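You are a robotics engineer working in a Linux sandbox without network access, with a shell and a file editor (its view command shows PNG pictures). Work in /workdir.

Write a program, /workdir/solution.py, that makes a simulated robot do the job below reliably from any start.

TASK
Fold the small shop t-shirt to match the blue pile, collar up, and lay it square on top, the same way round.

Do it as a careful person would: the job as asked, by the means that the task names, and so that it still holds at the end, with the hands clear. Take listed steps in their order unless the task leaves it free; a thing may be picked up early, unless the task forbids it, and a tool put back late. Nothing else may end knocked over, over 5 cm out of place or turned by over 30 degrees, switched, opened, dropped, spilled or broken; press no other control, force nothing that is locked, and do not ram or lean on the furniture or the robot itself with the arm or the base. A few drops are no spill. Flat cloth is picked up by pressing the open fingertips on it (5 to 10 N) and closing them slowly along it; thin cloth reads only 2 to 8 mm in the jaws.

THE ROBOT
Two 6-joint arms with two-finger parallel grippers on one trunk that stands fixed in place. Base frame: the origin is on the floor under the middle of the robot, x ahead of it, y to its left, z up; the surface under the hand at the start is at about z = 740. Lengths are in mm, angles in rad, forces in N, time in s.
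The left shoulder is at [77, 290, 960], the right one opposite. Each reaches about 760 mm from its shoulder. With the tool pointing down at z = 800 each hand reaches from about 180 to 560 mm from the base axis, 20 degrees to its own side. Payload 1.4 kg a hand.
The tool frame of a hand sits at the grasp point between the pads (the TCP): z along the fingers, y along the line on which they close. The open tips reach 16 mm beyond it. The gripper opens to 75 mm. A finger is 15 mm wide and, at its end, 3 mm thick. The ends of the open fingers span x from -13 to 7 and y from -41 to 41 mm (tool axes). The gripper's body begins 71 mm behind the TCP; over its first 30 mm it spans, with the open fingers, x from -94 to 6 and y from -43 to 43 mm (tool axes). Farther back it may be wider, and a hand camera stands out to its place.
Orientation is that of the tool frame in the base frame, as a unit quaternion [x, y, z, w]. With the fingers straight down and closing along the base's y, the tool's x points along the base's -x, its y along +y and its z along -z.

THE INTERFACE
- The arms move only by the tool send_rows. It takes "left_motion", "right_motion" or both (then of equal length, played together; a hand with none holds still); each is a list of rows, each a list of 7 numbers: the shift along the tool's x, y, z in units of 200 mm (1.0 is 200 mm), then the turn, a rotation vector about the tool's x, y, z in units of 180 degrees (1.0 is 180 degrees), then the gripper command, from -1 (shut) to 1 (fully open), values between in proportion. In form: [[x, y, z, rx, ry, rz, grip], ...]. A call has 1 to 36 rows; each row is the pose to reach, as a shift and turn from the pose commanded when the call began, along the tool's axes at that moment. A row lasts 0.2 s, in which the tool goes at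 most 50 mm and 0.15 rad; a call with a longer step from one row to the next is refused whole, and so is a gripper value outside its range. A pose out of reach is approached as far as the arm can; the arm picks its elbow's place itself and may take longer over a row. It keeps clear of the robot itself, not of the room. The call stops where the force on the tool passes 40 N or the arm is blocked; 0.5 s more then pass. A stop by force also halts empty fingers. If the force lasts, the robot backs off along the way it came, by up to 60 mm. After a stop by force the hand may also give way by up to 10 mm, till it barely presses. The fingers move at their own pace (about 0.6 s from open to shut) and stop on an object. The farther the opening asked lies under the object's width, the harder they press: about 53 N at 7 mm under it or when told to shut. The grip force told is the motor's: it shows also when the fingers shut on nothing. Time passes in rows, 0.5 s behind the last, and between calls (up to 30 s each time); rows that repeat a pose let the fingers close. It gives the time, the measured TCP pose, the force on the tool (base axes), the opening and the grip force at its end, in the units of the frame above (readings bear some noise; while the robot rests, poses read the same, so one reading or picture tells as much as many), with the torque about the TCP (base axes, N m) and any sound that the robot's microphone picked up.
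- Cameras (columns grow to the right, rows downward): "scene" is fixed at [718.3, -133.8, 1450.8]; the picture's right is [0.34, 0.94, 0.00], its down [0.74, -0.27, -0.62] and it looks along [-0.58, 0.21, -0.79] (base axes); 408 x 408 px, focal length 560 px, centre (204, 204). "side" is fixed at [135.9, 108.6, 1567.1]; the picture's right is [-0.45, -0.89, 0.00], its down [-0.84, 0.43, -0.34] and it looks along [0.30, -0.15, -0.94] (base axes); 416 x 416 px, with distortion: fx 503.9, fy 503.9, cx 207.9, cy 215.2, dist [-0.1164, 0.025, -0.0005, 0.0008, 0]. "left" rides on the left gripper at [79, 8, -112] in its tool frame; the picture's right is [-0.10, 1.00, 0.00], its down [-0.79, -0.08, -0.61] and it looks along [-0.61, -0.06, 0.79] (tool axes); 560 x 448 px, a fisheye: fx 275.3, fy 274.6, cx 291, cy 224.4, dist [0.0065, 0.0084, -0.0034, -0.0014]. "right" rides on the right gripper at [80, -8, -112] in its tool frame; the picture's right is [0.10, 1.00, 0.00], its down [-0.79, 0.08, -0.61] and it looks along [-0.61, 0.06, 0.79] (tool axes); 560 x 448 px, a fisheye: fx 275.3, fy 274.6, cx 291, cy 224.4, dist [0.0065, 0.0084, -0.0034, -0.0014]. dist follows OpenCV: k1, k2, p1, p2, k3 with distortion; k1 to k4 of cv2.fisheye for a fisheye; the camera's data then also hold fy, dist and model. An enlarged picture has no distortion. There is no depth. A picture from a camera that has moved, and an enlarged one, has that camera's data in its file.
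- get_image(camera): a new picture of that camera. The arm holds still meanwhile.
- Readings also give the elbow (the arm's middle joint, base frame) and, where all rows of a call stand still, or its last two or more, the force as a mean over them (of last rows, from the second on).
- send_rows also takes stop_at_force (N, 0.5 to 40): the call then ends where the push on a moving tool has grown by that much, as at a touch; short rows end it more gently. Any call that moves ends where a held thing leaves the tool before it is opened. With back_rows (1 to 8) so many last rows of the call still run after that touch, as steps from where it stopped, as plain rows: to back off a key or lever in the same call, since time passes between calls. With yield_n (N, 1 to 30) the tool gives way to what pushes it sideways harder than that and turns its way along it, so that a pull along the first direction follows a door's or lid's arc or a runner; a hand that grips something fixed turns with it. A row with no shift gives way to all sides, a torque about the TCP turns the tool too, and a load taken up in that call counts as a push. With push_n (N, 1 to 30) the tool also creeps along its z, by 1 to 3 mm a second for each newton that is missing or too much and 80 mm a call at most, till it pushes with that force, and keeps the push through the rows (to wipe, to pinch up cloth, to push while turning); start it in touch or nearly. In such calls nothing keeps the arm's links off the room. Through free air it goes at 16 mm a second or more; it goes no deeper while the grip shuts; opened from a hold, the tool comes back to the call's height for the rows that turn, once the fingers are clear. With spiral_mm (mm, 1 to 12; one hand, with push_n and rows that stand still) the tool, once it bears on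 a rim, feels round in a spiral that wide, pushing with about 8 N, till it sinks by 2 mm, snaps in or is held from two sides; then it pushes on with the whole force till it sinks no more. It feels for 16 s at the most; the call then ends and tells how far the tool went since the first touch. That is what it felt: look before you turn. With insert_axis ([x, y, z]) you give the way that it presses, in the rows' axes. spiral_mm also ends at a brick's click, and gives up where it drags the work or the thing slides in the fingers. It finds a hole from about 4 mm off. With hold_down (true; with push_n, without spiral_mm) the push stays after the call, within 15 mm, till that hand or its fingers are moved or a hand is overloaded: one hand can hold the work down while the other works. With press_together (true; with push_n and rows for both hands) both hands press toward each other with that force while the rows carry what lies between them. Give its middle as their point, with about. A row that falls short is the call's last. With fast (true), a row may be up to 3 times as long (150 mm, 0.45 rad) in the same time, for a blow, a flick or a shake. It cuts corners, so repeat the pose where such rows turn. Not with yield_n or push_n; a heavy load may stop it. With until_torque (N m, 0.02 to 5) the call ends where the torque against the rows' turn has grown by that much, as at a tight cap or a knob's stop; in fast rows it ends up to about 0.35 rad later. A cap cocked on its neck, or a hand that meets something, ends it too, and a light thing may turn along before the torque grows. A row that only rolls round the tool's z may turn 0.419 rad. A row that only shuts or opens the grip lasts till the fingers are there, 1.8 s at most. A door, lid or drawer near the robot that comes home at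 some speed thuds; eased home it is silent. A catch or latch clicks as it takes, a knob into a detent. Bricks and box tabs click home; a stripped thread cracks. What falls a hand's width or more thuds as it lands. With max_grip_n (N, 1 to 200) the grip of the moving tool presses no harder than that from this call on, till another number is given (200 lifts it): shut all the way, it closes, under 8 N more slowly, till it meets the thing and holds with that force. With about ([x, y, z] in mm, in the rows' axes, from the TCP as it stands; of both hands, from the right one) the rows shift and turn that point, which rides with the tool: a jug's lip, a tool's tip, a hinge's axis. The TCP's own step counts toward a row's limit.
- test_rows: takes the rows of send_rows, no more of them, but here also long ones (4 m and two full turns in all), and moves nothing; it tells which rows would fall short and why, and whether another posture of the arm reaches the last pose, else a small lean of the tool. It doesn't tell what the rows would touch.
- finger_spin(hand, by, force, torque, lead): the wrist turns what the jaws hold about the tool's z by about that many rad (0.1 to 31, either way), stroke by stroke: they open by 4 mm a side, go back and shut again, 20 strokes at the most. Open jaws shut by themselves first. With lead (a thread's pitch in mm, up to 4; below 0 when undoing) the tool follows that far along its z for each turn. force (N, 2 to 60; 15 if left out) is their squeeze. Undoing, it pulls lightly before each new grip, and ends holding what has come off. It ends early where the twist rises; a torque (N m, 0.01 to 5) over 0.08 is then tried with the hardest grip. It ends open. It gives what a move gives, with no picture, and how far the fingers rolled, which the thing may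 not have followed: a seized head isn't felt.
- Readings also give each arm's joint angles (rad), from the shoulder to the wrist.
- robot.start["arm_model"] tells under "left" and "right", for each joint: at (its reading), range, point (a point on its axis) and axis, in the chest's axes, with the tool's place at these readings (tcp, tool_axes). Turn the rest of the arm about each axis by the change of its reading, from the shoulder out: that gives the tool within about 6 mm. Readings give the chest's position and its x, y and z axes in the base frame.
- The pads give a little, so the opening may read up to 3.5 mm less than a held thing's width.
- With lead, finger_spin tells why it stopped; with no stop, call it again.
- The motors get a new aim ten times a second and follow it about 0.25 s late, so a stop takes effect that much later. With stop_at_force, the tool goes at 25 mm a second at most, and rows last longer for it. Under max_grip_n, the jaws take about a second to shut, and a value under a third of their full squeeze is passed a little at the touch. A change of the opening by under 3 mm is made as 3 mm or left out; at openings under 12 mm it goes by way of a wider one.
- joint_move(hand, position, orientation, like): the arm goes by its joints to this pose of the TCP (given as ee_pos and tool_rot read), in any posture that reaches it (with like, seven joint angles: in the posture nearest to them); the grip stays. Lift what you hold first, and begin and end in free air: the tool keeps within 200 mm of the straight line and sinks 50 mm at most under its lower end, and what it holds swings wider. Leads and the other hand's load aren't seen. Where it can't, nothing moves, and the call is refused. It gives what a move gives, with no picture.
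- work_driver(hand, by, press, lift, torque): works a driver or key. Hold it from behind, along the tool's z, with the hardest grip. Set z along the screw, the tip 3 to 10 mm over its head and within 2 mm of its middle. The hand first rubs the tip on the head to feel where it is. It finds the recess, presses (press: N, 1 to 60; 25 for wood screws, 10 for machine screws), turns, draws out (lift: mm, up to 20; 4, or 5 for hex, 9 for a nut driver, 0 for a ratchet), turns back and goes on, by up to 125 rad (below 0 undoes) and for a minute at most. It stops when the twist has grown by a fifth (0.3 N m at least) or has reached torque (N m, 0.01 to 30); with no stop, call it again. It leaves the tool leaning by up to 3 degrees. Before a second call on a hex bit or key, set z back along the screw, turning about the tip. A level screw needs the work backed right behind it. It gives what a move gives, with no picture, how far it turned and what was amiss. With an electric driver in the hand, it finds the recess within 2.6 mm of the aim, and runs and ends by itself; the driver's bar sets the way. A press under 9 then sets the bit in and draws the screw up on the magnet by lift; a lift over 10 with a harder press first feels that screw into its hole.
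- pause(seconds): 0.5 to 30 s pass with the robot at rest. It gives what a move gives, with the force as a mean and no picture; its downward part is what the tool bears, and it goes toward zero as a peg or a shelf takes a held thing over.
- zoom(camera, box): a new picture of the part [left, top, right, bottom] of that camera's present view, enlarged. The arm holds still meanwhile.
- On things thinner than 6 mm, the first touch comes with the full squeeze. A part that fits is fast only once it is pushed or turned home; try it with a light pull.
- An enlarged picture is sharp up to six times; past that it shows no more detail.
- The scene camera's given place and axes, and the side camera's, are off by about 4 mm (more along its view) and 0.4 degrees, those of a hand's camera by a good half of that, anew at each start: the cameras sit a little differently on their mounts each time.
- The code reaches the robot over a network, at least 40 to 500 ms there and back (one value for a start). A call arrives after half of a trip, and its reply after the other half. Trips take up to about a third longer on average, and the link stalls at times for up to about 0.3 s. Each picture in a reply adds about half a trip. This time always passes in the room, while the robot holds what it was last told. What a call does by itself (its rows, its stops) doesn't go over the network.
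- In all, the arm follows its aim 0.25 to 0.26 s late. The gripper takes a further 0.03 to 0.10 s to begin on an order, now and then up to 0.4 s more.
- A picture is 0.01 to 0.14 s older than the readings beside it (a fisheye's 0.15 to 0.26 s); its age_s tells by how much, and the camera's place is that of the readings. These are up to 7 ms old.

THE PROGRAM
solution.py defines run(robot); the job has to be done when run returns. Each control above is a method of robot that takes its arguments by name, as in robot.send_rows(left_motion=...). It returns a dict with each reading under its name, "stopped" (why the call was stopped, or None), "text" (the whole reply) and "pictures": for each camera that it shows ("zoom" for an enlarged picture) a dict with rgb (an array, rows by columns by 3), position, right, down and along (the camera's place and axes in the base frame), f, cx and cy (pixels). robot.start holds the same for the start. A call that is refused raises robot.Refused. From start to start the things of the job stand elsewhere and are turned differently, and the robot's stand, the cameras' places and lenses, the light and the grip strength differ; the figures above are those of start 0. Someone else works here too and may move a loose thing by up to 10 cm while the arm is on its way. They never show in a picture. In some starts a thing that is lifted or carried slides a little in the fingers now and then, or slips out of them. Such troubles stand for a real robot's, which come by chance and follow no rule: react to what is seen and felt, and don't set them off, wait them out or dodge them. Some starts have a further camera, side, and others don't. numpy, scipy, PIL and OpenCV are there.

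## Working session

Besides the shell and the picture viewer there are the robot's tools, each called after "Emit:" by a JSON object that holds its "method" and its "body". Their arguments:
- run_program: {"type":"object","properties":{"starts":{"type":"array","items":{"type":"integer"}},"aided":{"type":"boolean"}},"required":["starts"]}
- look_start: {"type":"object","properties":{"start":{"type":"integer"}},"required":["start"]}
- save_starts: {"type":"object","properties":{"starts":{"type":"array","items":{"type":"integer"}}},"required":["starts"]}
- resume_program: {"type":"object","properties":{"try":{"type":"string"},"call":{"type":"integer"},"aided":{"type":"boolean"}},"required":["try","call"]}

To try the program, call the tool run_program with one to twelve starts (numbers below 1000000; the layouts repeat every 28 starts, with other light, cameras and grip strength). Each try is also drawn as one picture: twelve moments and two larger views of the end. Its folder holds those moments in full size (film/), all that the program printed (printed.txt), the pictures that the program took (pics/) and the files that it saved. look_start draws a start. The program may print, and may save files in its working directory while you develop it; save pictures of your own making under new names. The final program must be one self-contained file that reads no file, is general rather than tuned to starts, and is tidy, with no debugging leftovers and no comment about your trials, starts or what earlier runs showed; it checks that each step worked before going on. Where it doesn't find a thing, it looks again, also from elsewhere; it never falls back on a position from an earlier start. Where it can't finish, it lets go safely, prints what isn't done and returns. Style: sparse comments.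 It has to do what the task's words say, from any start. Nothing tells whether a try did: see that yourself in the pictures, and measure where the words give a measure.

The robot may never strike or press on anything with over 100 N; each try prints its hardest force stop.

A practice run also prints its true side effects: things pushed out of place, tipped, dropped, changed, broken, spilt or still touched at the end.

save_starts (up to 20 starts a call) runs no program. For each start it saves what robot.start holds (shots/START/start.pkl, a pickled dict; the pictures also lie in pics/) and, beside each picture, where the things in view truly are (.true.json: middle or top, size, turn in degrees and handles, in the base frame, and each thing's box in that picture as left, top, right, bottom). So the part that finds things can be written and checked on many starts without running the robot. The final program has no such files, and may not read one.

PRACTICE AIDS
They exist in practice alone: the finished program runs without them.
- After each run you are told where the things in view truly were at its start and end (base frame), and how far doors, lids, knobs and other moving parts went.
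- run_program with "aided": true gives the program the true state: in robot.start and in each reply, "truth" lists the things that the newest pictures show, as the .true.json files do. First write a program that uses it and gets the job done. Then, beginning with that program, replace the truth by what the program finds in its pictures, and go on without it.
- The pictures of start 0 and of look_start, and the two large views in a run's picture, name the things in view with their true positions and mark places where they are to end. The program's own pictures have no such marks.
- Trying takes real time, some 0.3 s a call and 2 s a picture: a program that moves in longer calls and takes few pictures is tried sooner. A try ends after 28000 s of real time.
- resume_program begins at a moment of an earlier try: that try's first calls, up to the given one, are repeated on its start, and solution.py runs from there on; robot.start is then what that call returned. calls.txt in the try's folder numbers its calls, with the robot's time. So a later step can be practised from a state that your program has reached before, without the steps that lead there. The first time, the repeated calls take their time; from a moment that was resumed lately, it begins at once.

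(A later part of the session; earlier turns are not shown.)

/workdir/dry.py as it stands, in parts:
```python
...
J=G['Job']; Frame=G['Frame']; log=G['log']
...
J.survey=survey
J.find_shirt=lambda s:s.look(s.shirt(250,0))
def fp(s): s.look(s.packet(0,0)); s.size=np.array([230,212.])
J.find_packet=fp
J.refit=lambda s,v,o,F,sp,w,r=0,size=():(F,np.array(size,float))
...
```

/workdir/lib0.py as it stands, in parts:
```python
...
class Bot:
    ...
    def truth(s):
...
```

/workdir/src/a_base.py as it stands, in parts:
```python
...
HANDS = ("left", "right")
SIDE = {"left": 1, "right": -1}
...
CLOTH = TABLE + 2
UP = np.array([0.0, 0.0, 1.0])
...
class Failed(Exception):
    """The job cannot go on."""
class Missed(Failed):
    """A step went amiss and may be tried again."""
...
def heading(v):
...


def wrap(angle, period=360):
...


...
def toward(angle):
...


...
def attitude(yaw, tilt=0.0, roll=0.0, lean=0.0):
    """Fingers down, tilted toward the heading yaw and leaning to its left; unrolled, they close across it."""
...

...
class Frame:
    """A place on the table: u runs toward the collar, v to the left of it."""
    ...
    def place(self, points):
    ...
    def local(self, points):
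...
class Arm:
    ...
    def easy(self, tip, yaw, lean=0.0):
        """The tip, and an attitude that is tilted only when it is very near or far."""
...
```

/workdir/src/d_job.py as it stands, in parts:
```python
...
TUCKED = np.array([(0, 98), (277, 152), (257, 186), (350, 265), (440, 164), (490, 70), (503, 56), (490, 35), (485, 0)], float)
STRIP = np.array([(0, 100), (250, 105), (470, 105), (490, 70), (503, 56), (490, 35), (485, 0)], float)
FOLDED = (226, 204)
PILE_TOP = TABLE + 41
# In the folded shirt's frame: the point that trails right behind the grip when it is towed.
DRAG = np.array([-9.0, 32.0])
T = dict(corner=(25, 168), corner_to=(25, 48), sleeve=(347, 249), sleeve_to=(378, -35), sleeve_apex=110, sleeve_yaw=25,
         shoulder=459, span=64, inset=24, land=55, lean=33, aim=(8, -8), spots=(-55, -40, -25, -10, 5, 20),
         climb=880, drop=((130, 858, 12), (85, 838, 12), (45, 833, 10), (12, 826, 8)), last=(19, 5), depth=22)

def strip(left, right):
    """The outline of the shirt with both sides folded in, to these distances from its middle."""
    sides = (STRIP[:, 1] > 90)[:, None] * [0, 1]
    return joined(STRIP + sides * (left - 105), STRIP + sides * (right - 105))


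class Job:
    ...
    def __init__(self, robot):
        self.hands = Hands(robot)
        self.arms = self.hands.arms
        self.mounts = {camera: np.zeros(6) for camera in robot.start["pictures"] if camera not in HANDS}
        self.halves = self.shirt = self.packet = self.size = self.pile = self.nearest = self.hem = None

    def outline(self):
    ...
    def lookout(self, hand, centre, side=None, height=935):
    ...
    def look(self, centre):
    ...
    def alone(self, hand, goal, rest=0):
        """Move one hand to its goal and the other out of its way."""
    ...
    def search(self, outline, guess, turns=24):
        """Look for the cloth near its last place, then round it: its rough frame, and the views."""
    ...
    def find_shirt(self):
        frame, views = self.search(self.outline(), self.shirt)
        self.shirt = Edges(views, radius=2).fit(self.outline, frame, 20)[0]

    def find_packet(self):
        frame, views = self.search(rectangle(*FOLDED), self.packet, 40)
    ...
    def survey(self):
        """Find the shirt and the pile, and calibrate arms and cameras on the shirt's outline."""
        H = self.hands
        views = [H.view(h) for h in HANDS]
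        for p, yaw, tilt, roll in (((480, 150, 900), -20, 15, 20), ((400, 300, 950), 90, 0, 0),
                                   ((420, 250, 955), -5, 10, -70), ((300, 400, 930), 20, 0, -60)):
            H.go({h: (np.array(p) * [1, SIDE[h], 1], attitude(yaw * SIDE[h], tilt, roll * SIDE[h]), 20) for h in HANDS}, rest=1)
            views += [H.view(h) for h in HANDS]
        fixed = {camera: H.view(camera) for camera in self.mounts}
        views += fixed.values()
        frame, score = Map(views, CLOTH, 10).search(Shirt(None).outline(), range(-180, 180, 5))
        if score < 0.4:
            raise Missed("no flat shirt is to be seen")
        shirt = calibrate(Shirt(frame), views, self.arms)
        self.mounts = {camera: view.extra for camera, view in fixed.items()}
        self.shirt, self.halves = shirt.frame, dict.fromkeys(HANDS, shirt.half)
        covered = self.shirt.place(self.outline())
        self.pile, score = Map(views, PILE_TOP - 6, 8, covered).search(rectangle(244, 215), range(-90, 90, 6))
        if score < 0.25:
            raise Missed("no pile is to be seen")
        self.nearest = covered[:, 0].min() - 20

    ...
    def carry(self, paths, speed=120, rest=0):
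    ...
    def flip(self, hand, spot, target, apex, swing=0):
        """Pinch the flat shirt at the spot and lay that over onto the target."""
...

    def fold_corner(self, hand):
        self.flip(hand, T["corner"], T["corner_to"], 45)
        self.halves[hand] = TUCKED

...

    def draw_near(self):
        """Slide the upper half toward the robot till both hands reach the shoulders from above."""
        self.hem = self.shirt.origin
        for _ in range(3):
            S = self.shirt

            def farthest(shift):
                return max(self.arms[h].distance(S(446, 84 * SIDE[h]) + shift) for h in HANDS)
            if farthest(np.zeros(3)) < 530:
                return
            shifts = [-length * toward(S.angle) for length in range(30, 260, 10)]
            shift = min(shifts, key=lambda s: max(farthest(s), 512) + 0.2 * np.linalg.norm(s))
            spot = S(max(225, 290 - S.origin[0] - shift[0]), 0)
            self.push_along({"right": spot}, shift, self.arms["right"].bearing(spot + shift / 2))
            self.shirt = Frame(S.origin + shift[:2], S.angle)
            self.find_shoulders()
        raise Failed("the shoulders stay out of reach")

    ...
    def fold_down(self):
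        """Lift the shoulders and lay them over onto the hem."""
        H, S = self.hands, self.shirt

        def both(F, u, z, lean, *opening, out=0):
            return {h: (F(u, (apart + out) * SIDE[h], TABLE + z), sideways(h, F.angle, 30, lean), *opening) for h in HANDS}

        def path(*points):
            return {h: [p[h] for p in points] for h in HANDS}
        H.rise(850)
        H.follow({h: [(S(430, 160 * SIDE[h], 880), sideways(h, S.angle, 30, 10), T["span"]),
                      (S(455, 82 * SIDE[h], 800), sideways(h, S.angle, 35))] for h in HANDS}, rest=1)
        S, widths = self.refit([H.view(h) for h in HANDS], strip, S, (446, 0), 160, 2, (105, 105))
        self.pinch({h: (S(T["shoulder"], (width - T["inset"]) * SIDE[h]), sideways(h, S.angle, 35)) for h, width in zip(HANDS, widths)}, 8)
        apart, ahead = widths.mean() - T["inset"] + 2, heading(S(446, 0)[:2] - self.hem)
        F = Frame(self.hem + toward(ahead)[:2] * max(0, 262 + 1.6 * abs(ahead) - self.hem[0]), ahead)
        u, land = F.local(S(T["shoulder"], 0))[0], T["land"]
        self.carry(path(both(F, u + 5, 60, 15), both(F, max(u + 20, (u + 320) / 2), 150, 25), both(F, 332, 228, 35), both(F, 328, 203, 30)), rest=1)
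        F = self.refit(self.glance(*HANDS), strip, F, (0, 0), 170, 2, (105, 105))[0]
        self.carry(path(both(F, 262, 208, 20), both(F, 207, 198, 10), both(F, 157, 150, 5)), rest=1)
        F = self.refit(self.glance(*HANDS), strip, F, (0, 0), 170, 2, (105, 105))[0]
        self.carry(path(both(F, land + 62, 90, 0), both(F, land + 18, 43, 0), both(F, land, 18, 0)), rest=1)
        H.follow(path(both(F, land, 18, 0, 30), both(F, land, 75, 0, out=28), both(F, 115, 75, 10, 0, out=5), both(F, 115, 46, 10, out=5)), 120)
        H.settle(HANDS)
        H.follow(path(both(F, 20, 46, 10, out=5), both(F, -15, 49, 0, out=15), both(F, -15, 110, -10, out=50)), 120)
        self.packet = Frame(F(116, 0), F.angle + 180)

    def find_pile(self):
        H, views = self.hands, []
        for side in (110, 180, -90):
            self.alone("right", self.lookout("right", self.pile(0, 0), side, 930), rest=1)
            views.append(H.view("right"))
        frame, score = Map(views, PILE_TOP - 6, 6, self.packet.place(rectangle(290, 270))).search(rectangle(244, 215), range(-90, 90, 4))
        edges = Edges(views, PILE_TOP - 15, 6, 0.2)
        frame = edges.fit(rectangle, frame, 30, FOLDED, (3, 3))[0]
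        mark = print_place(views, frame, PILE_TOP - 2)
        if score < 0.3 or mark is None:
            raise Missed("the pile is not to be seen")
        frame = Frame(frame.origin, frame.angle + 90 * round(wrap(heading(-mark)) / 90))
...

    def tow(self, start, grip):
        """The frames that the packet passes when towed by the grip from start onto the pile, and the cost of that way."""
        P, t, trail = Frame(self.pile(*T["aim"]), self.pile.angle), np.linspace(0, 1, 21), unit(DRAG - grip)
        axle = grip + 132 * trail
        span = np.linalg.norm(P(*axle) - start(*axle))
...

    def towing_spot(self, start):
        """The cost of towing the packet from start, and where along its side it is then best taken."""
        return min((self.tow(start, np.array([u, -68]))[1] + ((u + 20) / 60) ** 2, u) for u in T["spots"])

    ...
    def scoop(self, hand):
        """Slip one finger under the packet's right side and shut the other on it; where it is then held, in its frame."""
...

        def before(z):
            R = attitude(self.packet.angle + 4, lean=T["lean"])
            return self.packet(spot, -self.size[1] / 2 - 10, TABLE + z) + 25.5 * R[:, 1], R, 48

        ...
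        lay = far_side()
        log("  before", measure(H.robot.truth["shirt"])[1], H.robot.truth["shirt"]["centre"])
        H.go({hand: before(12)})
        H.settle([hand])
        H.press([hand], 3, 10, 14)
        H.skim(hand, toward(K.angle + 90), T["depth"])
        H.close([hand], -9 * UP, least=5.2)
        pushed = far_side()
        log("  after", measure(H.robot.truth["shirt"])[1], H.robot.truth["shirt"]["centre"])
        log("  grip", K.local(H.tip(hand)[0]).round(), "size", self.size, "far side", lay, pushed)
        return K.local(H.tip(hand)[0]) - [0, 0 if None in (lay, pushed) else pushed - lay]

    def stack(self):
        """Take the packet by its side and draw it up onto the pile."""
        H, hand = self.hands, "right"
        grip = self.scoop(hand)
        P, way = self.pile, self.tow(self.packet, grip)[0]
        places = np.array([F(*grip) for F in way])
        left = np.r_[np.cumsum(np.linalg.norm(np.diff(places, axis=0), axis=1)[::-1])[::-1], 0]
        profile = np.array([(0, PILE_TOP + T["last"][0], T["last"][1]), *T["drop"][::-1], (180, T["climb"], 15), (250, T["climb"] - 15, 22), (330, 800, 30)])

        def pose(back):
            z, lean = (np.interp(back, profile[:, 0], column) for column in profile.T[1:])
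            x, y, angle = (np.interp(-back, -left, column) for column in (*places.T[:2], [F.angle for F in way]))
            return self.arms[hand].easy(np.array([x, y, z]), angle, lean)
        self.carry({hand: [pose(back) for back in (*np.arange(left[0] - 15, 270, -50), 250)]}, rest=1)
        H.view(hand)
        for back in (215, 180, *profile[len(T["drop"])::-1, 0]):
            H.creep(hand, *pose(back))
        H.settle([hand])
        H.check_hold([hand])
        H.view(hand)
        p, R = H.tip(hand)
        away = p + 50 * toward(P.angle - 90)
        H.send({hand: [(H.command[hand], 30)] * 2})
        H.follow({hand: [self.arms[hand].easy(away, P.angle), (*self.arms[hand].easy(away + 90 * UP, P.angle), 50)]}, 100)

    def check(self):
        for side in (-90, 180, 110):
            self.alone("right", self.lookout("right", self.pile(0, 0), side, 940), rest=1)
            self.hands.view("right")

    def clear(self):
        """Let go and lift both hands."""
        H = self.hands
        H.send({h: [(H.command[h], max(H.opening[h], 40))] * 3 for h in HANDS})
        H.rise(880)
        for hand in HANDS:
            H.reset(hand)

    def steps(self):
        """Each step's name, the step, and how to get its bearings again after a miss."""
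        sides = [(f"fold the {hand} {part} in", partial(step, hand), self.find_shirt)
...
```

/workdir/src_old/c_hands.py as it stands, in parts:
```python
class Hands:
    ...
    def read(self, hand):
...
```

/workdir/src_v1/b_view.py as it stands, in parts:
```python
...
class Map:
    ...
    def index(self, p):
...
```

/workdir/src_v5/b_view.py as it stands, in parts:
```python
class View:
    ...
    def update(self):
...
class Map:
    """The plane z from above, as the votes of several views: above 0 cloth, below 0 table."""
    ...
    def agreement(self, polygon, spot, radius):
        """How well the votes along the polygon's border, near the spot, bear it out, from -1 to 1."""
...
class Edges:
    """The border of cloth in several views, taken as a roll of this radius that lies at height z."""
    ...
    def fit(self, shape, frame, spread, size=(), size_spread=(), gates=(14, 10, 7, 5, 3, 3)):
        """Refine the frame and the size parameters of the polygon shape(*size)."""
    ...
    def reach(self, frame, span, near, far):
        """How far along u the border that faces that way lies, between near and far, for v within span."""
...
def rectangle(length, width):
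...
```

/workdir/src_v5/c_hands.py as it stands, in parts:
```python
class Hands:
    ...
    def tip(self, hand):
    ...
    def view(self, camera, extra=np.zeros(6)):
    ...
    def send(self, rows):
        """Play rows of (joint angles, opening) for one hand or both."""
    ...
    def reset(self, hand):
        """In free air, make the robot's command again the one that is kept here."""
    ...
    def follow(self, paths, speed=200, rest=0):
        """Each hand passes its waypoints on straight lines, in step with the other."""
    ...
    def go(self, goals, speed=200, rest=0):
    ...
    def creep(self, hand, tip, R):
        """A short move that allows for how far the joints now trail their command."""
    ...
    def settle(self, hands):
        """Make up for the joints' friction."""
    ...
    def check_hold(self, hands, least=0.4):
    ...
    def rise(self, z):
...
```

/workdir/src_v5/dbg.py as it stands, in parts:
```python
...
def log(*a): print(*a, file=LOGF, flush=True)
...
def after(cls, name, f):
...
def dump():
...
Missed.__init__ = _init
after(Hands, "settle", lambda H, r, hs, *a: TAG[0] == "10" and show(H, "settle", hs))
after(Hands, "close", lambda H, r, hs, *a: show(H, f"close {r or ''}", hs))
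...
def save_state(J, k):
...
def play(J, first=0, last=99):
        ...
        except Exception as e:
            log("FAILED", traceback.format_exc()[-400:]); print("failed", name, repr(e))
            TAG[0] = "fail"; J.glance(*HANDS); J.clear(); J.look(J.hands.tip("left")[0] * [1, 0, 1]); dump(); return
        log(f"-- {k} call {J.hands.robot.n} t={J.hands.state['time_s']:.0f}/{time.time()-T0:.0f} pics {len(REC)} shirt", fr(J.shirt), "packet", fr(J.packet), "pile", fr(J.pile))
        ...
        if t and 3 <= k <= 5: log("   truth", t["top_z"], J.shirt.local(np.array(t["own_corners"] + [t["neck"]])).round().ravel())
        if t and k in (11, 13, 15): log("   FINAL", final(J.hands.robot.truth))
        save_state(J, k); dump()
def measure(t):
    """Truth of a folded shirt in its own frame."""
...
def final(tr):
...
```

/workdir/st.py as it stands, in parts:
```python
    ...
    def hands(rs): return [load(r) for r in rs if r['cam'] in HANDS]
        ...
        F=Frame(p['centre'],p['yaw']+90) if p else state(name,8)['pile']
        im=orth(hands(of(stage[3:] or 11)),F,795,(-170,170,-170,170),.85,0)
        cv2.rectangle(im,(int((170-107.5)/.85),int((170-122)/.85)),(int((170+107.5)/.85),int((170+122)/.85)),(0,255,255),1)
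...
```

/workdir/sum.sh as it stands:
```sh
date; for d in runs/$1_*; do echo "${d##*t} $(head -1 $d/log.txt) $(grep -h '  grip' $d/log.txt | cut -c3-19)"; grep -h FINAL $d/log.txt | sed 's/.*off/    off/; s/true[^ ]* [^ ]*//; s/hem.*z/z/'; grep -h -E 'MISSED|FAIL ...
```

View /workdir/v/t.png

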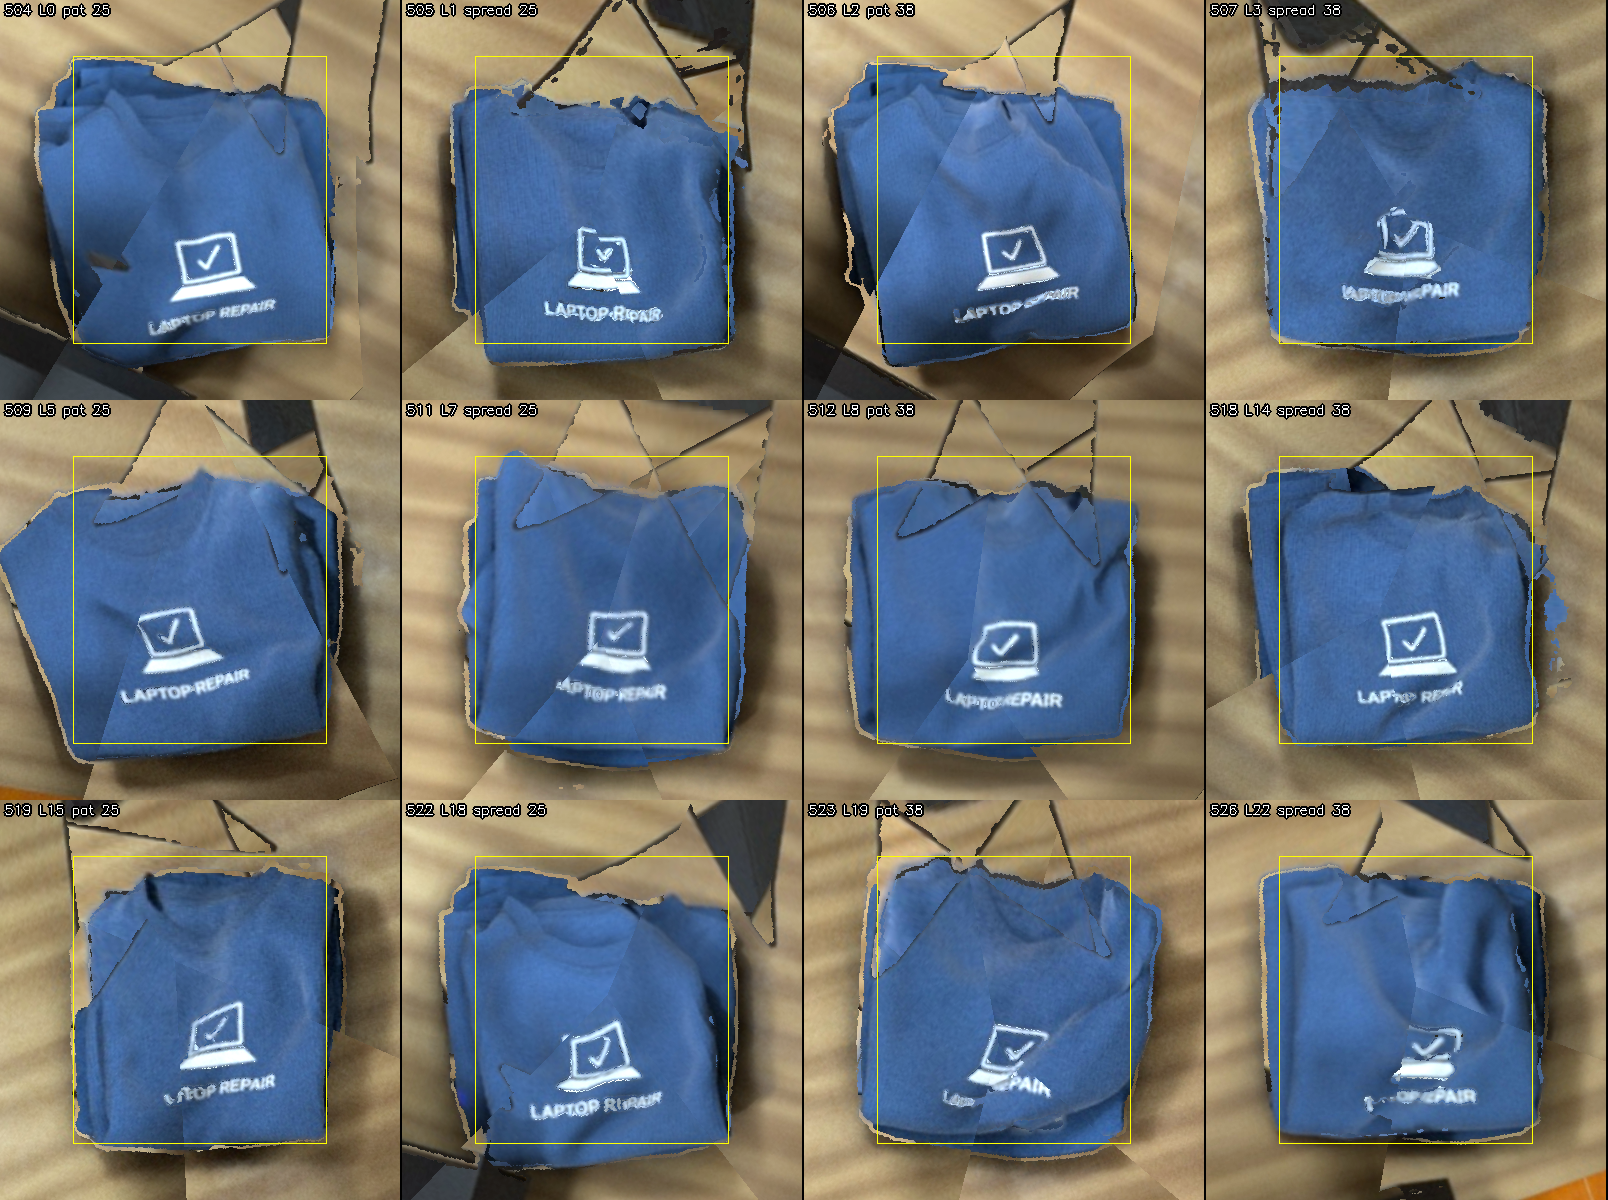

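```bash
cd /workdir && python3 - <<'E'
p='src/d_job.py'; s=open(p).read()
def rep(a,b,n=1):
    global s
    assert s.count(a)>=1,(a)
    s=s.replace(a,b)
a=s.index("# In the folded shirt's frame"); b=s.index("def strip(")
s=s[:a]+'''# In the shirt's frame: where it is pinched, and where that spot is laid.
CORNER = (25, 168), (25, 48)
SLEEVE = (347, 249), (378, -35)
SHOULDER, LANDING, INSET = 459, 55, 24
# In the folded shirt's frame: the point that trails right behind the grip when it is towed, and where its middle is aimed.
DRAG = np.array([-9.0, 32.0])
AIM = (8, -8)
# Towing: the way still to go, the fingertips' height and their lean.
CLIMB = np.array([(0, 800, 5), (12, 826, 8), (45, 833, 10), (85, 838, 12), (130, 858, 12),
                  (180, 880, 15), (215, 872, 18), (250, 865, 22), (330, 800, 30)], float)


'''+s[b:]
rep("self.halves = self.shirt = self.packet = self.size = self.pile = self.nearest = self.hem = None",
    "self.halves = self.shirt = self.packet = self.size = self.pile = self.mark = self.nearest = self.hem = None\n        self.tried = 0")
rep('''        frame, views = self.search(self.outline(), self.shirt)
        self.shirt = Edges(views, radius=2).fit(self.outline, frame, 20)[0]
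''','''        frame, views = self.search(self.outline(), self.shirt)
        self.shirt = Edges(views, radius=2).fit(self.outline, frame, 20)[0]
        return views
''')
rep('''H.go({h: (np.array(p) * [1, SIDE[h], 1], attitude(yaw * SIDE[h], tilt, roll * SIDE[h]), 20) for h in HANDS}, rest=1)''',
'''p = np.array(p) + self.tried * np.array([0, 40, 10])
            H.go({h: (p * [1, SIDE[h], 1], attitude(yaw * SIDE[h], tilt, roll * SIDE[h]), 20) for h in HANDS}, rest=1)''')
a=s.index("    def fold_corner("); b=s.index("    def draw_near(")
s=s[:a]+'''    def confirm(self, hand, shape, along):
        """Check that the shirt's side, this far from the hem, now has the shape."""
        former, self.halves[hand] = self.halves[hand], shape
        chart = Map(self.find_shirt(), CLOTH + 2, 5)
        if chart.agreement(self.shirt.place(self.outline()), self.shirt(along, 105 * SIDE[hand]), 90) < 0.4:
            self.halves[hand] = former
            raise Missed("the fold did not stay")

    def fold_corner(self, hand):
        self.flip(hand, *CORNER, 45)
        self.confirm(hand, TUCKED, 40)

    def fold_sleeve(self, hand):
        self.flip(hand, *SLEEVE, 110, 25)
        self.confirm(hand, STRIP, 350)

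'''+s[b:]
rep('T["span"]','64'); rep('T["shoulder"]','SHOULDER'); rep('T["inset"]','INSET')
rep('''        u, land = F.local(S(SHOULDER, 0))[0], T["land"]
''','''        u = F.local(S(SHOULDER, 0))[0]
''')
rep("both(F, land + 62, 90, 0), both(F, land + 18, 43, 0), both(F, land, 18, 0))","both(F, LANDING + 62, 90, 0), both(F, LANDING + 18, 43, 0), both(F, LANDING, 18, 0))")
rep('''        H.follow(path(both(F, land, 18, 0, 30), both(F, land, 75, 0, out=28), both(F, 115, 75, 10, 0, out=5), both(F, 115, 46, 10, out=5)), 120)
        H.settle(HANDS)
        H.follow(path(both(F, 20, 46, 10, out=5), both(F, -15, 49, 0, out=15), both(F, -15, 110, -10, out=50)), 120)
''','''        H.follow(path(both(F, LANDING, 18, 0, 30), both(F, LANDING, 75, 0, out=28), both(F, 115, 75, 10, 0, out=5), both(F, 115, 46, 10, out=5)), 120)
        H.settle(HANDS)  # then a stroke with the shut fingers unrolls the collar
        H.follow(path(both(F, 20, 46, 10, out=5), both(F, -12, 49, -3, out=12), both(F, -12, 110, -10, out=45)), 120)
''')
rep("max(0, 262 + 1.6 * abs(ahead)","max(0, 262 + 1.8 * abs(ahead)")
a=s.index("    def find_pile("); b=s.index("    def tow(")
s=s[:a]+'''    def check_packet(self):
        self.find_packet()
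        if np.abs(self.size - FOLDED).max() > 40:
            raise Failed("the folded shirt has the wrong size")

    def pile_views(self):
        views = []
        for side in np.array([110, 180, -90]) - 25 * self.tried:
            self.alone("right", self.lookout("right", self.pile(0, 0), side, 930), rest=1)
            views.append(self.hands.view("right"))
        return views

    def find_pile(self):
        """The pile's frame; its print lies toward the fold, away from the collar."""
        views = self.pile_views()
        chart = Map(views, PILE_TOP - 6, 6, self.packet.place(rectangle(290, 270)))
        frame, score = chart.search(rectangle(244, 215), range(-90, 90, 4))
        edges = Edges(views, PILE_TOP - 15, 6, 0.2)
        frame = edges.fit(rectangle, frame, 30, FOLDED, (3, 3))[0]
        mark = print_place(views, frame, PILE_TOP - 2)
        if score < 0.3 or mark is None:
            raise Missed("the pile is not to be seen")
        frame = Frame(frame.origin, frame.angle + 90 * round(wrap(heading(-mark)) / 90))
        self.pile = edges.fit(rectangle, frame, 30, FOLDED, (3, 3))[0]
        self.mark = print_place(views, self.pile, PILE_TOP - 2)

'''+s[b:]
rep('self.pile(*T["aim"])','self.pile(*AIM)'); rep('for u in T["spots"])','for u in range(-55, 21, 15))')
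rep('lean=T["lean"]','lean=33'); rep('T["depth"]','22')
rep('''        log("  before", measure(H.robot.truth["shirt"])[1], H.robot.truth["shirt"]["centre"])
''','')
rep('''        log("  after", measure(H.robot.truth["shirt"])[1], H.robot.truth["shirt"]["centre"])
        log("  grip", K.local(H.tip(hand)[0]).round(), "size", self.size, "far side", lay, pushed)
''','')
a=s.index("    def stack("); 
s=s[:a]+'''    def stack(self):
        """Take the packet by its side and draw it up onto the pile."""
        H, hand = self.hands, "right"
        grip = self.scoop(hand)
        P, way = self.pile, self.tow(self.packet, grip)[0]
        places = np.array([F(*grip) for F in way])
        left = np.r_[np.cumsum(np.linalg.norm(np.diff(places, axis=0), axis=1)[::-1])[::-1], 0]

        def pose(back):
            z, lean = (np.interp(back, CLIMB[:, 0], column) for column in CLIMB.T[1:])
            x, y, angle = (np.interp(-back, -left, column) for column in (*places.T[:2], [F.angle for F in way]))
            return self.arms[hand].easy(np.array([x, y, z]), angle, lean)
        self.carry({hand: [pose(back) for back in (*np.arange(left[0] - 15, 270, -50), 250)]}, rest=1)
        for back in CLIMB[-3::-1, 0]:
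            H.creep(hand, *pose(back))
        H.settle([hand])
        H.check_hold([hand])
        away = H.tip(hand)[0] + 50 * toward(P.angle - 90)
        H.send({hand: [(H.command[hand], 30)] * 2})
        H.follow({hand: [self.arms[hand].easy(away, P.angle), (*self.arms[hand].easy(away + 90 * UP, P.angle), 50)]}, 100)

    def check_pile(self):
        """The heap must be no wider than the pile was, and the print on top must lie over the pile's."""
        views = self.pile_views()
        edges = Edges(views, PILE_TOP, 8, 0.2)
        for quarter in range(4):
            half = FOLDED[quarter % 2] / 2
            border = edges.reach(Frame(self.pile.origin, self.pile.angle + 90 * quarter), (-80, 80), half - 30, half + 150)
            if border is not None and border > half + 25:
                raise Missed("the shirt does not lie square on the pile")
        mark = print_place(views, self.pile, PILE_TOP + 25)
        if mark is None or np.linalg.norm(mark - self.mark) > 35:
            raise Missed("the shirt's print does not lie over the pile's")

    def clear(self):
        """Let go and lift both hands."""
        H = self.hands
        H.send({h: [(H.command[h], max(H.opening[h], 40))] * 3 for h in HANDS})
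        H.rise(880)
        for hand in HANDS:
            H.reset(hand)

    def steps(self):
        """Each step's name, the step, and how to get its bearings again after a miss."""
        sides = [(f"fold the {hand} {part} in", partial(step, hand), self.find_shirt)
                 for hand in HANDS[::-1] for part, step in (("side", self.fold_corner), ("sleeve", self.fold_sleeve))]
        return [("find the shirt and the pile", self.survey, None),
                ("bring the shirt into reach", self.centre, self.find_shirt),
                *sides,
                ("draw the shoulders near", self.draw_near, self.find_shirt),
                ("fold the shirt in half", self.fold_down, self.find_shoulders),
                ("find the pile's collar", self.find_pile, None),
                ("turn the shirt round", self.turn_round, None),
                ("find the pile again", self.find_pile, None),
                ("lay the shirt on the pile", self.stack, self.find_packet),
                ("see that it lies square", self.check_pile, None)]

    def attempt(self, step, recover):
        for self.tried in range(3):
            try:
                if self.tried:
                    self.clear()
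                    if recover:
                        recover()
                return step()
            except (Missed, self.hands.robot.Refused) as miss:
                reason = miss
        raise Failed(reason)
'''
a=s.index("    def check_packet("); b=s.index("    def pile_views(")
s=s[:a]+s[b:]
rep('''        H = self.hands
        self.find_packet()
        y = max''','''        H = self.hands
        self.find_packet()
        if np.abs(self.size - FOLDED).max() > 45:
            raise Failed("the folded shirt has the wrong size")
        y = max''')
open(p,'w').write(s)
p='src/c_hands.py'; s=open(p).read()
import re
s=re.sub(r'            log\("  skim".*\n','',s)
open(p,'w').write(s)
p='src/dbg.py'; s=open(p).read()
s=s.replace('if t and k in (11, 13, 15)','if t and k == 12').replace('TAG[0] == "10"','TAG[0] == "11"')
s=s.replace('''log("FAILED", traceback.format_exc()[-400:]); print("failed", name, repr(e))''','''log("FAILED", traceback.format_exc()[-400:]); print("failed", name, repr(e))
            if k == 12 and "shirt" in J.hands.robot.truth: log("   FINAL", final(J.hands.robot.truth)); save_state(J, k); dump(); return''')
s+='''
after(Job, "scoop", lambda J, r, *a: log("  grip", r if isinstance(r, Exception) else r.round(), "size", J.size, "before", measure(J.hands.robot.truth["shirt"])[1] if "shirt" in J.hands.robot.truth else ""))
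after(Edges, "reach", lambda E, r, *a: log("  reach", r if r is None else round(r)))
_pp = print_place
def print_place(*a):
    r = _pp(*a); log("  print", r); return r
'''
open(p,'w').write(s)
s=open('st.py').read().replace("stage[3:] or 11","stage[3:] or 12"); open('st.py','w').write(s)
s=open('dry.py').read()
s=s.replace("J.find_shirt=lambda s:s.look(s.shirt(250,0))","J.find_shirt=lambda s:s.look(s.shirt(250,0))\nJ.confirm=lambda s,h,sh,a:(s.halves.update({h:sh}),s.find_shirt())\nJ.check_pile=lambda s:s.pile_views()")
open('dry.py','w').write(s)
E
grep -n 'T\[' src/d_job.py; python3 build.py f1; time sh dryall.sh; tail -5 /tmp/dry22.txt
```

```text
351:            z, lean = (np.interp(back, CLIMB[:, 0], column) for column in CLIMB.T[1:])
352:            x, y, angle = (np.interp(-back, -left, column) for column in (*places.T[:2], [F.angle for F in way]))
-- 11 call 134 t=271/6 pics 0 shirt (82,-197)@24.1 packet (430,-25)@360.0 pile (314,-455)@-19.0
== 12 see that it lies square
-- 12 call 137 t=283/6 pics 0 shirt (82,-197)@24.1 packet (430,-25)@360.0 pile (314,-455)@-19.0
   FINAL pile (0,0)@90.0 off [ 0. -0.] turn -180 u 0..1 v -1..0 true (0,0)@-90.0 size 1x1 neck [ 0. -0.] hem [ 0. -0.  0. -0.] z 0 top 0

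real	1m10.147s
user	2m15.288s
sys	0m1.166s
```

Emit:
{"method": "run_program", "body": {"starts": [536,538,541,542,543,544,545,548,549,552,557,559], "aided": true}}

```text
start 536: the program ran to its end; ended at 416 s after 263 calls; force stops 0; side effects: none; picture: runs/054_start536/film.png
truly, at the start (base frame, mm): small shop t-shirt middle [535.0, -62.0, 742.0], its own corners (two of the hem, then the upper outer ends) [[272.0, -240.0, 742.0], [279.0, 125.0, 743.0], [667.0, 210.0, 743.0], [657.0, -339.0, 743.0]], the middle of its top edge [759.0, -66.0, 742.0], 100% lying open
truly, at the end (base frame, mm): small shop t-shirt middle [472.0, -554.0, 792.0], its own corners (two of the hem, then the upper outer ends) [[595.0, -545.0, 789.0], [561.0, -621.0, 791.0], [505.0, -555.0, 786.0], [482.0, -583.0, 794.0]], the middle of its top edge [578.0, -603.0, 789.0], 29% lying open; folded blue t-shirt middle [469.0, -550.0, 771.0], turned -103.0 degrees; folded blue t-shirt middle [479.0, -552.0, 750.0], turned -106.0 degrees; red pack middle [463.0, 770.0, 751.0], turned 0.0 degrees

start 538: the program ran to its end; ended at 421 s after 237 calls; force stops 0; side effects: none; picture: runs/054_start538/film.png
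truly, at the start (base frame, mm): small shop t-shirt middle [479.0, -37.0, 742.0], its own corners (two of the hem, then the upper outer ends) [[249.0, -255.0, 742.0], [195.0, 106.0, 743.0], [564.0, 253.0, 743.0], [645.0, -290.0, 743.0]], the middle of its top edge [700.0, -4.0, 742.0], 100% lying open; folded blue t-shirt middle [378.0, -466.0, 771.0], turned -93.0 degrees; folded blue t-shirt middle [387.0, -465.0, 750.0], turned -96.0 degrees
truly, at the end (base frame, mm): small shop t-shirt middle [371.0, -478.0, 795.0], its own corners (two of the hem, then the upper outer ends) [[483.0, -435.0, 794.0], [472.0, -523.0, 786.0], [383.0, -481.0, 786.0], [378.0, -507.0, 800.0]], the middle of its top edge [484.0, -482.0, 783.0], 28% lying open; folded blue t-shirt middle [378.0, -469.0, 771.0], turned -93.0 degrees; folded blue t-shirt middle [387.0, -466.0, 750.0], turned -96.0 degrees; red pack middle [463.0, 720.0, 751.0], turned 0.0 degrees; laptop charger middle [348.0, 815.0, 753.0], turned -90.0 degrees; blue mouse middle [433.0, 815.0, 754.0], turned -90.0 degrees

start 541: the program ran to its end; ended at 387 s after 236 calls; force stops 0; side effects: none; picture: runs/054_start541/film.png
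truly, at the start (base frame, mm): small shop t-shirt middle [461.0, 68.0, 742.0], its own corners (two of the hem, then the upper outer ends) [[187.0, -91.0, 742.0], [218.0, 272.0, 743.0], [611.0, 331.0, 743.0], [564.0, -216.0, 743.0]], the middle of its top edge [684.0, 49.0, 742.0], 100% lying open; folded blue t-shirt middle [354.0, -467.0, 771.0], turned -93.0 degrees; folded blue t-shirt middle [363.0, -467.0, 750.0], turned -95.0 degrees
truly, at the end (base frame, mm): small shop t-shirt middle [355.0, -464.0, 794.0], its own corners (two of the hem, then the upper outer ends) [[481.0, -425.0, 790.0], [458.0, -495.0, 791.0], [394.0, -530.0, 801.0], [369.0, -501.0, 802.0]], the middle of its top edge [460.0, -477.0, 787.0], 27% lying open; folded blue t-shirt middle [354.0, -469.0, 771.0], turned -92.0 degrees; folded blue t-shirt middle [363.0, -467.0, 750.0], turned -95.0 degrees; red pack middle [413.0, 820.0, 751.0], turned 0.0 degrees

start 542: the program ran to its end; ended at 501 s after 269 calls; force stops 0; side effects: none; picture: runs/054_start542/film.png
truly, at the start (base frame, mm): small shop t-shirt middle [530.0, 65.0, 742.0], its own corners (two of the hem, then the upper outer ends) [[292.0, -145.0, 742.0], [252.0, 218.0, 743.0], [626.0, 352.0, 743.0], [686.0, -194.0, 743.0]], the middle of its top edge [753.0, 90.0, 742.0], 100% lying open; folded blue t-shirt middle [410.0, -412.0, 771.0], turned -79.0 degrees; folded blue t-shirt middle [421.0, -400.0, 750.0], turned -81.0 degrees
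truly, at the end (base frame, mm): small shop t-shirt middle [407.0, -423.0, 796.0], its own corners (two of the hem, then the upper outer ends) [[517.0, -368.0, 797.0], [482.0, -436.0, 787.0], [443.0, -485.0, 806.0], [408.0, -344.0, 790.0]], the middle of its top edge [508.0, -403.0, 794.0], 27% lying open; folded blue t-shirt middle [410.0, -412.0, 771.0], turned -79.0 degrees; folded blue t-shirt middle [421.0, -400.0, 750.0], turned -81.0 degrees

start 543: the program ran to its end; ended at 455 s after 248 calls; force stops 0; side effects: none; picture: runs/054_start543/film.png
truly, at the start (base frame, mm): small shop t-shirt middle [453.0, 65.0, 742.0], its own corners (two of the hem, then the upper outer ends) [[182.0, -100.0, 742.0], [206.0, 264.0, 743.0], [598.0, 330.0, 743.0], [561.0, -218.0, 743.0]], the middle of its top edge [676.0, 49.0, 742.0], 100% lying open; folded blue t-shirt middle [338.0, -439.0, 771.0], turned -101.0 degrees
truly, at the end (base frame, mm): small shop t-shirt middle [331.0, -458.0, 796.0], its own corners (two of the hem, then the upper outer ends) [[450.0, -438.0, 792.0], [432.0, -501.0, 797.0], [341.0, -531.0, 796.0], [353.0, -493.0, 807.0]], the middle of its top edge [442.0, -484.0, 789.0], 27% lying open; folded blue t-shirt middle [338.0, -440.0, 771.0], turned -100.0 degrees; folded blue t-shirt middle [348.0, -442.0, 750.0], turned -103.0 degrees

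start 544: the program ran to its end; ended at 408 s after 262 calls; force stops 0; side effects: none; picture: runs/054_start544/film.png
truly, at the start (base frame, mm): small shop t-shirt middle [506.0, 65.0, 742.0], its own corners (two of the hem, then the upper outer ends) [[248.0, -120.0, 742.0], [245.0, 245.0, 743.0], [631.0, 341.0, 743.0], [635.0, -208.0, 743.0]], the middle of its top edge [730.0, 67.0, 742.0], 100% lying open; folded blue t-shirt middle [414.0, -452.0, 771.0], turned -88.0 degrees; folded blue t-shirt middle [422.0, -447.0, 750.0], turned -91.0 degrees
truly, at the end (base frame, mm): small shop t-shirt middle [406.0, -466.0, 796.0], its own corners (two of the hem, then the upper outer ends) [[524.0, -425.0, 794.0], [515.0, -499.0, 792.0], [445.0, -542.0, 802.0], [424.0, -368.0, 789.0]], the middle of its top edge [515.0, -467.0, 791.0], 27% lying open; folded blue t-shirt middle [414.0, -457.0, 771.0], turned -87.0 degrees; folded blue t-shirt middle [422.0, -447.0, 750.0], turned -91.0 degrees

start 545: the program ran to its end; ended at 381 s after 243 calls; force stops 0; side effects: none; picture: runs/054_start545/film.png
truly, at the start (base frame, mm): small shop t-shirt middle [500.0, -27.0, 742.0], its own corners (two of the hem, then the upper outer ends) [[272.0, -248.0, 742.0], [215.0, 112.0, 743.0], [582.0, 265.0, 743.0], [669.0, -278.0, 743.0]], the middle of its top edge [721.0, 9.0, 742.0], 100% lying open
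truly, at the end (base frame, mm): small shop t-shirt middle [482.0, -512.0, 793.0], its own corners (two of the hem, then the upper outer ends) [[586.0, -465.0, 792.0], [576.0, -531.0, 795.0], [544.0, -512.0, 795.0], [502.0, -540.0, 797.0]], the middle of its top edge [589.0, -533.0, 783.0], 28% lying open; folded blue t-shirt middle [482.0, -499.0, 771.0], turned -88.0 degrees; folded blue t-shirt middle [491.0, -493.0, 750.0], turned -90.0 degrees; red pack middle [463.0, 770.0, 751.0], turned 0.0 degrees

start 548: the program ran to its end; ended at 462 s after 287 calls; force stops 0; side effects: none; picture: runs/054_start548/film.png
truly, at the start (base frame, mm): small shop t-shirt middle [537.0, 105.0, 742.0], its own corners (two of the hem, then the upper outer ends) [[312.0, -119.0, 742.0], [250.0, 241.0, 743.0], [616.0, 396.0, 743.0], [708.0, -145.0, 743.0]], the middle of its top edge [758.0, 142.0, 742.0], 100% lying open; folded blue t-shirt middle [440.0, -367.0, 771.0], turned -98.0 degrees; folded blue t-shirt middle [449.0, -371.0, 750.0], turned -101.0 degrees
truly, at the end (base frame, mm): small shop t-shirt middle [438.0, -360.0, 794.0], its own corners (two of the hem, then the upper outer ends) [[525.0, -344.0, 792.0], [504.0, -439.0, 794.0], [407.0, -475.0, 803.0], [523.0, -312.0, 791.0]], the middle of its top edge [559.0, -361.0, 783.0], 29% lying open; folded blue t-shirt middle [440.0, -367.0, 771.0], turned -98.0 degrees; folded blue t-shirt middle [449.0, -371.0, 750.0], turned -101.0 degrees
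failed see that it lies square Failed(Missed("the shirt's print does not lie over the pile's"))

start 549: the program ran to its end; ended at 462 s after 239 calls; force stops 0; side effects: none; picture: runs/054_start549/film.png
truly, at the start (base frame, mm): small shop t-shirt middle [487.0, 41.0, 742.0], its own corners (two of the hem, then the upper outer ends) [[226.0, -140.0, 742.0], [229.0, 225.0, 743.0], [616.0, 315.0, 743.0], [612.0, -234.0, 743.0]], the middle of its top edge [711.0, 39.0, 742.0], 100% lying open; folded blue t-shirt middle [374.0, -472.0, 771.0], turned -79.0 degrees; folded blue t-shirt middle [385.0, -459.0, 750.0], turned -81.0 degrees
truly, at the end (base frame, mm): small shop t-shirt middle [372.0, -477.0, 795.0], its own corners (two of the hem, then the upper outer ends) [[472.0, -420.0, 793.0], [429.0, -495.0, 783.0], [395.0, -562.0, 800.0], [395.0, -487.0, 797.0]], the middle of its top edge [485.0, -474.0, 787.0], 28% lying open; folded blue t-shirt middle [374.0, -472.0, 771.0], turned -78.0 degrees; folded blue t-shirt middle [385.0, -459.0, 750.0], turned -81.0 degrees; red pack middle [463.0, 770.0, 751.0], turned 0.0 degrees

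start 552: the program ran to its end; ended at 371 s after 241 calls; force stops 0; side effects: none; picture: runs/054_start552/film.png
truly, at the start (base frame, mm): small shop t-shirt middle [470.0, 20.0, 742.0], its own corners (two of the hem, then the upper outer ends) [[272.0, -228.0, 742.0], [169.0, 122.0, 743.0], [514.0, 319.0, 743.0], [668.0, -208.0, 743.0]], the middle of its top edge [685.0, 82.0, 742.0], 100% lying open; folded blue t-shirt middle [379.0, -460.0, 771.0], turned -61.0 degrees; folded blue t-shirt middle [385.0, -451.0, 750.0], turned -63.0 degrees
truly, at the end (base frame, mm): small shop t-shirt middle [369.0, -467.0, 795.0], its own corners (two of the hem, then the upper outer ends) [[458.0, -390.0, 796.0], [456.0, -441.0, 800.0], [426.0, -494.0, 816.0], [394.0, -477.0, 811.0]], the middle of its top edge [468.0, -407.0, 796.0], 27% lying open; folded blue t-shirt middle [379.0, -460.0, 771.0], turned -61.0 degrees; folded blue t-shirt middle [385.0, -451.0, 750.0], turned -63.0 degrees; red pack middle [413.0, 820.0, 751.0], turned 0.0 degrees

start 557: the program ran to its end; ended at 387 s after 255 calls; force stops 0; side effects: none; picture: runs/054_start557/film.png
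truly, at the start (base frame, mm): small shop t-shirt middle [501.0, 48.0, 742.0], its own corners (two of the hem, then the upper outer ends) [[286.0, -185.0, 742.0], [208.0, 171.0, 743.0], [567.0, 343.0, 743.0], [683.0, -194.0, 743.0]], the middle of its top edge [720.0, 95.0, 742.0], 100% lying open; folded blue t-shirt middle [496.0, -420.0, 771.0], turned -118.0 degrees; folded blue t-shirt middle [506.0, -416.0, 750.0], turned -121.0 degrees
truly, at the end (base frame, mm): small shop t-shirt middle [493.0, -426.0, 794.0], its own corners (two of the hem, then the upper outer ends) [[600.0, -437.0, 790.0], [575.0, -508.0, 793.0], [504.0, -436.0, 786.0], [501.0, -466.0, 803.0]], the middle of its top edge [584.0, -486.0, 794.0], 29% lying open; folded blue t-shirt middle [496.0, -420.0, 771.0], turned -118.0 degrees; folded blue t-shirt middle [506.0, -416.0, 750.0], turned -121.0 degrees

start 559: the program ran to its end; ended at 456 s after 320 calls; force stops 0; side effects: none; picture: runs/054_start559/film.png
truly, at the start (base frame, mm): small shop t-shirt middle [554.0, 101.0, 742.0], its own corners (two of the hem, then the upper outer ends) [[314.0, -107.0, 742.0], [277.0, 256.0, 743.0], [652.0, 387.0, 743.0], [708.0, -159.0, 743.0]], the middle of its top edge [777.0, 124.0, 742.0], 100% lying open; folded blue t-shirt middle [510.0, -421.0, 771.0], turned -115.0 degrees; folded blue t-shirt middle [520.0, -416.0, 750.0], turned -118.0 degrees
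truly, at the end (base frame, mm): small shop t-shirt middle [507.0, -387.0, 787.0], its own corners (two of the hem, then the upper outer ends) [[532.0, -314.0, 765.0], [532.0, -492.0, 800.0], [504.0, -424.0, 787.0], [582.0, -246.0, 746.0]], the middle of its top edge [615.0, -448.0, 783.0], 31% lying open; folded blue t-shirt middle [515.0, -473.0, 771.0], turned -107.0 degrees; folded blue t-shirt middle [520.0, -425.0, 750.0], turned -116.0 degrees
failed see that it lies square Failed(Missed('the shirt does not lie square on the pile'))
```

```bash
cd /workdir && sh sum.sh 054; python3 st.py 054 end; cp v/t.png v/a.png; python3 st.py 054 turned; cp v/t.png v/b.png
```

```text
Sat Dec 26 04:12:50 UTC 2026
536 base grip [ 12. -67.] 
    off [ 5. -1.] turn -7 u -110..128 v -127..117  size 215x220 neck [116. -13.] z 792 top 815
  MISSED the shirt does not lie square on the pile
538 base grip [-12. -65.] 
    off [-5. -5.] turn -1 u -113..110 v -118..105  size 213x218 neck [112.  -1.] z 795 top 827
541 base grip [-25. -56.] 
    off [5. 7.] turn -0 u -103..127 v -105..119  size 207x211 neck [102. -11.] z 794 top 821
542 base grip [-29. -67.] 
    off [  3. -10.] turn 0 u -111..124 v -116..94  size 204x211 neck [95.  0.] z 796 top 823
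  MISSED the shirt does not lie square on the pile
  MISSED the shirt does not lie square on the pile
543 base grip [-13. -64.] 
    off [  8. -10.] turn -3 u -103..119 v -123..91  size 211x200 neck [103.  -9.] z 796 top 829
  MISSED the shirt does not lie square on the pile
544 base grip [ -5. -57.] 
    off [-4. -6.] turn -3 u -115..117 v -112..99  size 220x201 neck [105.  -4.] z 796 top 824
545 base grip [ -9. -62.] 
    off [-3. -8.] turn -3 u -113..112 v -124..105  size 212x218 neck [110. -24.] z 793 top 820
548 base grip [ -0. -69.] 
    off [12. 27.] turn 15 u -96..121 v -108..146  size 218x199 neck [100. -31.] z 794 top 852
  MISSED the shirt's print does not lie over the pile's
  MISSED the shirt's print does not lie over the pile's
  MISSED the shirt's print does not lie over the pile's
FAILED Traceback (most recent call last):
549 base grip [-25. -79.] 
    off [-3. -5.] turn -5 u -106..121 v -123..111  size 198x218 neck [113. -10.] z 795 top 826
552 base grip [-44. -63.] 
    off [-7. -3.] turn 1 u -117..115 v -109..98  size 219x197 neck [111.   4.] z 795 top 827
557 base grip [ 25. -70.] 
    off [2. 0.] turn -5 u -99..107 v -125..110  size 201x220 neck [107.  -9.] z 794 top 822
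559 base grip [ 24. -50.] 
    off [-36.  87.] turn -2 u -137..76 v -59..228  size 184x230 neck [126. -30.] z 787 top 832
  MISSED the shirt does not lie square on the pile
  MISSED the shirt does not lie square on the pile
  MISSED the shirt does not lie square on the pile
FAILED Traceback (most recent call last):
```

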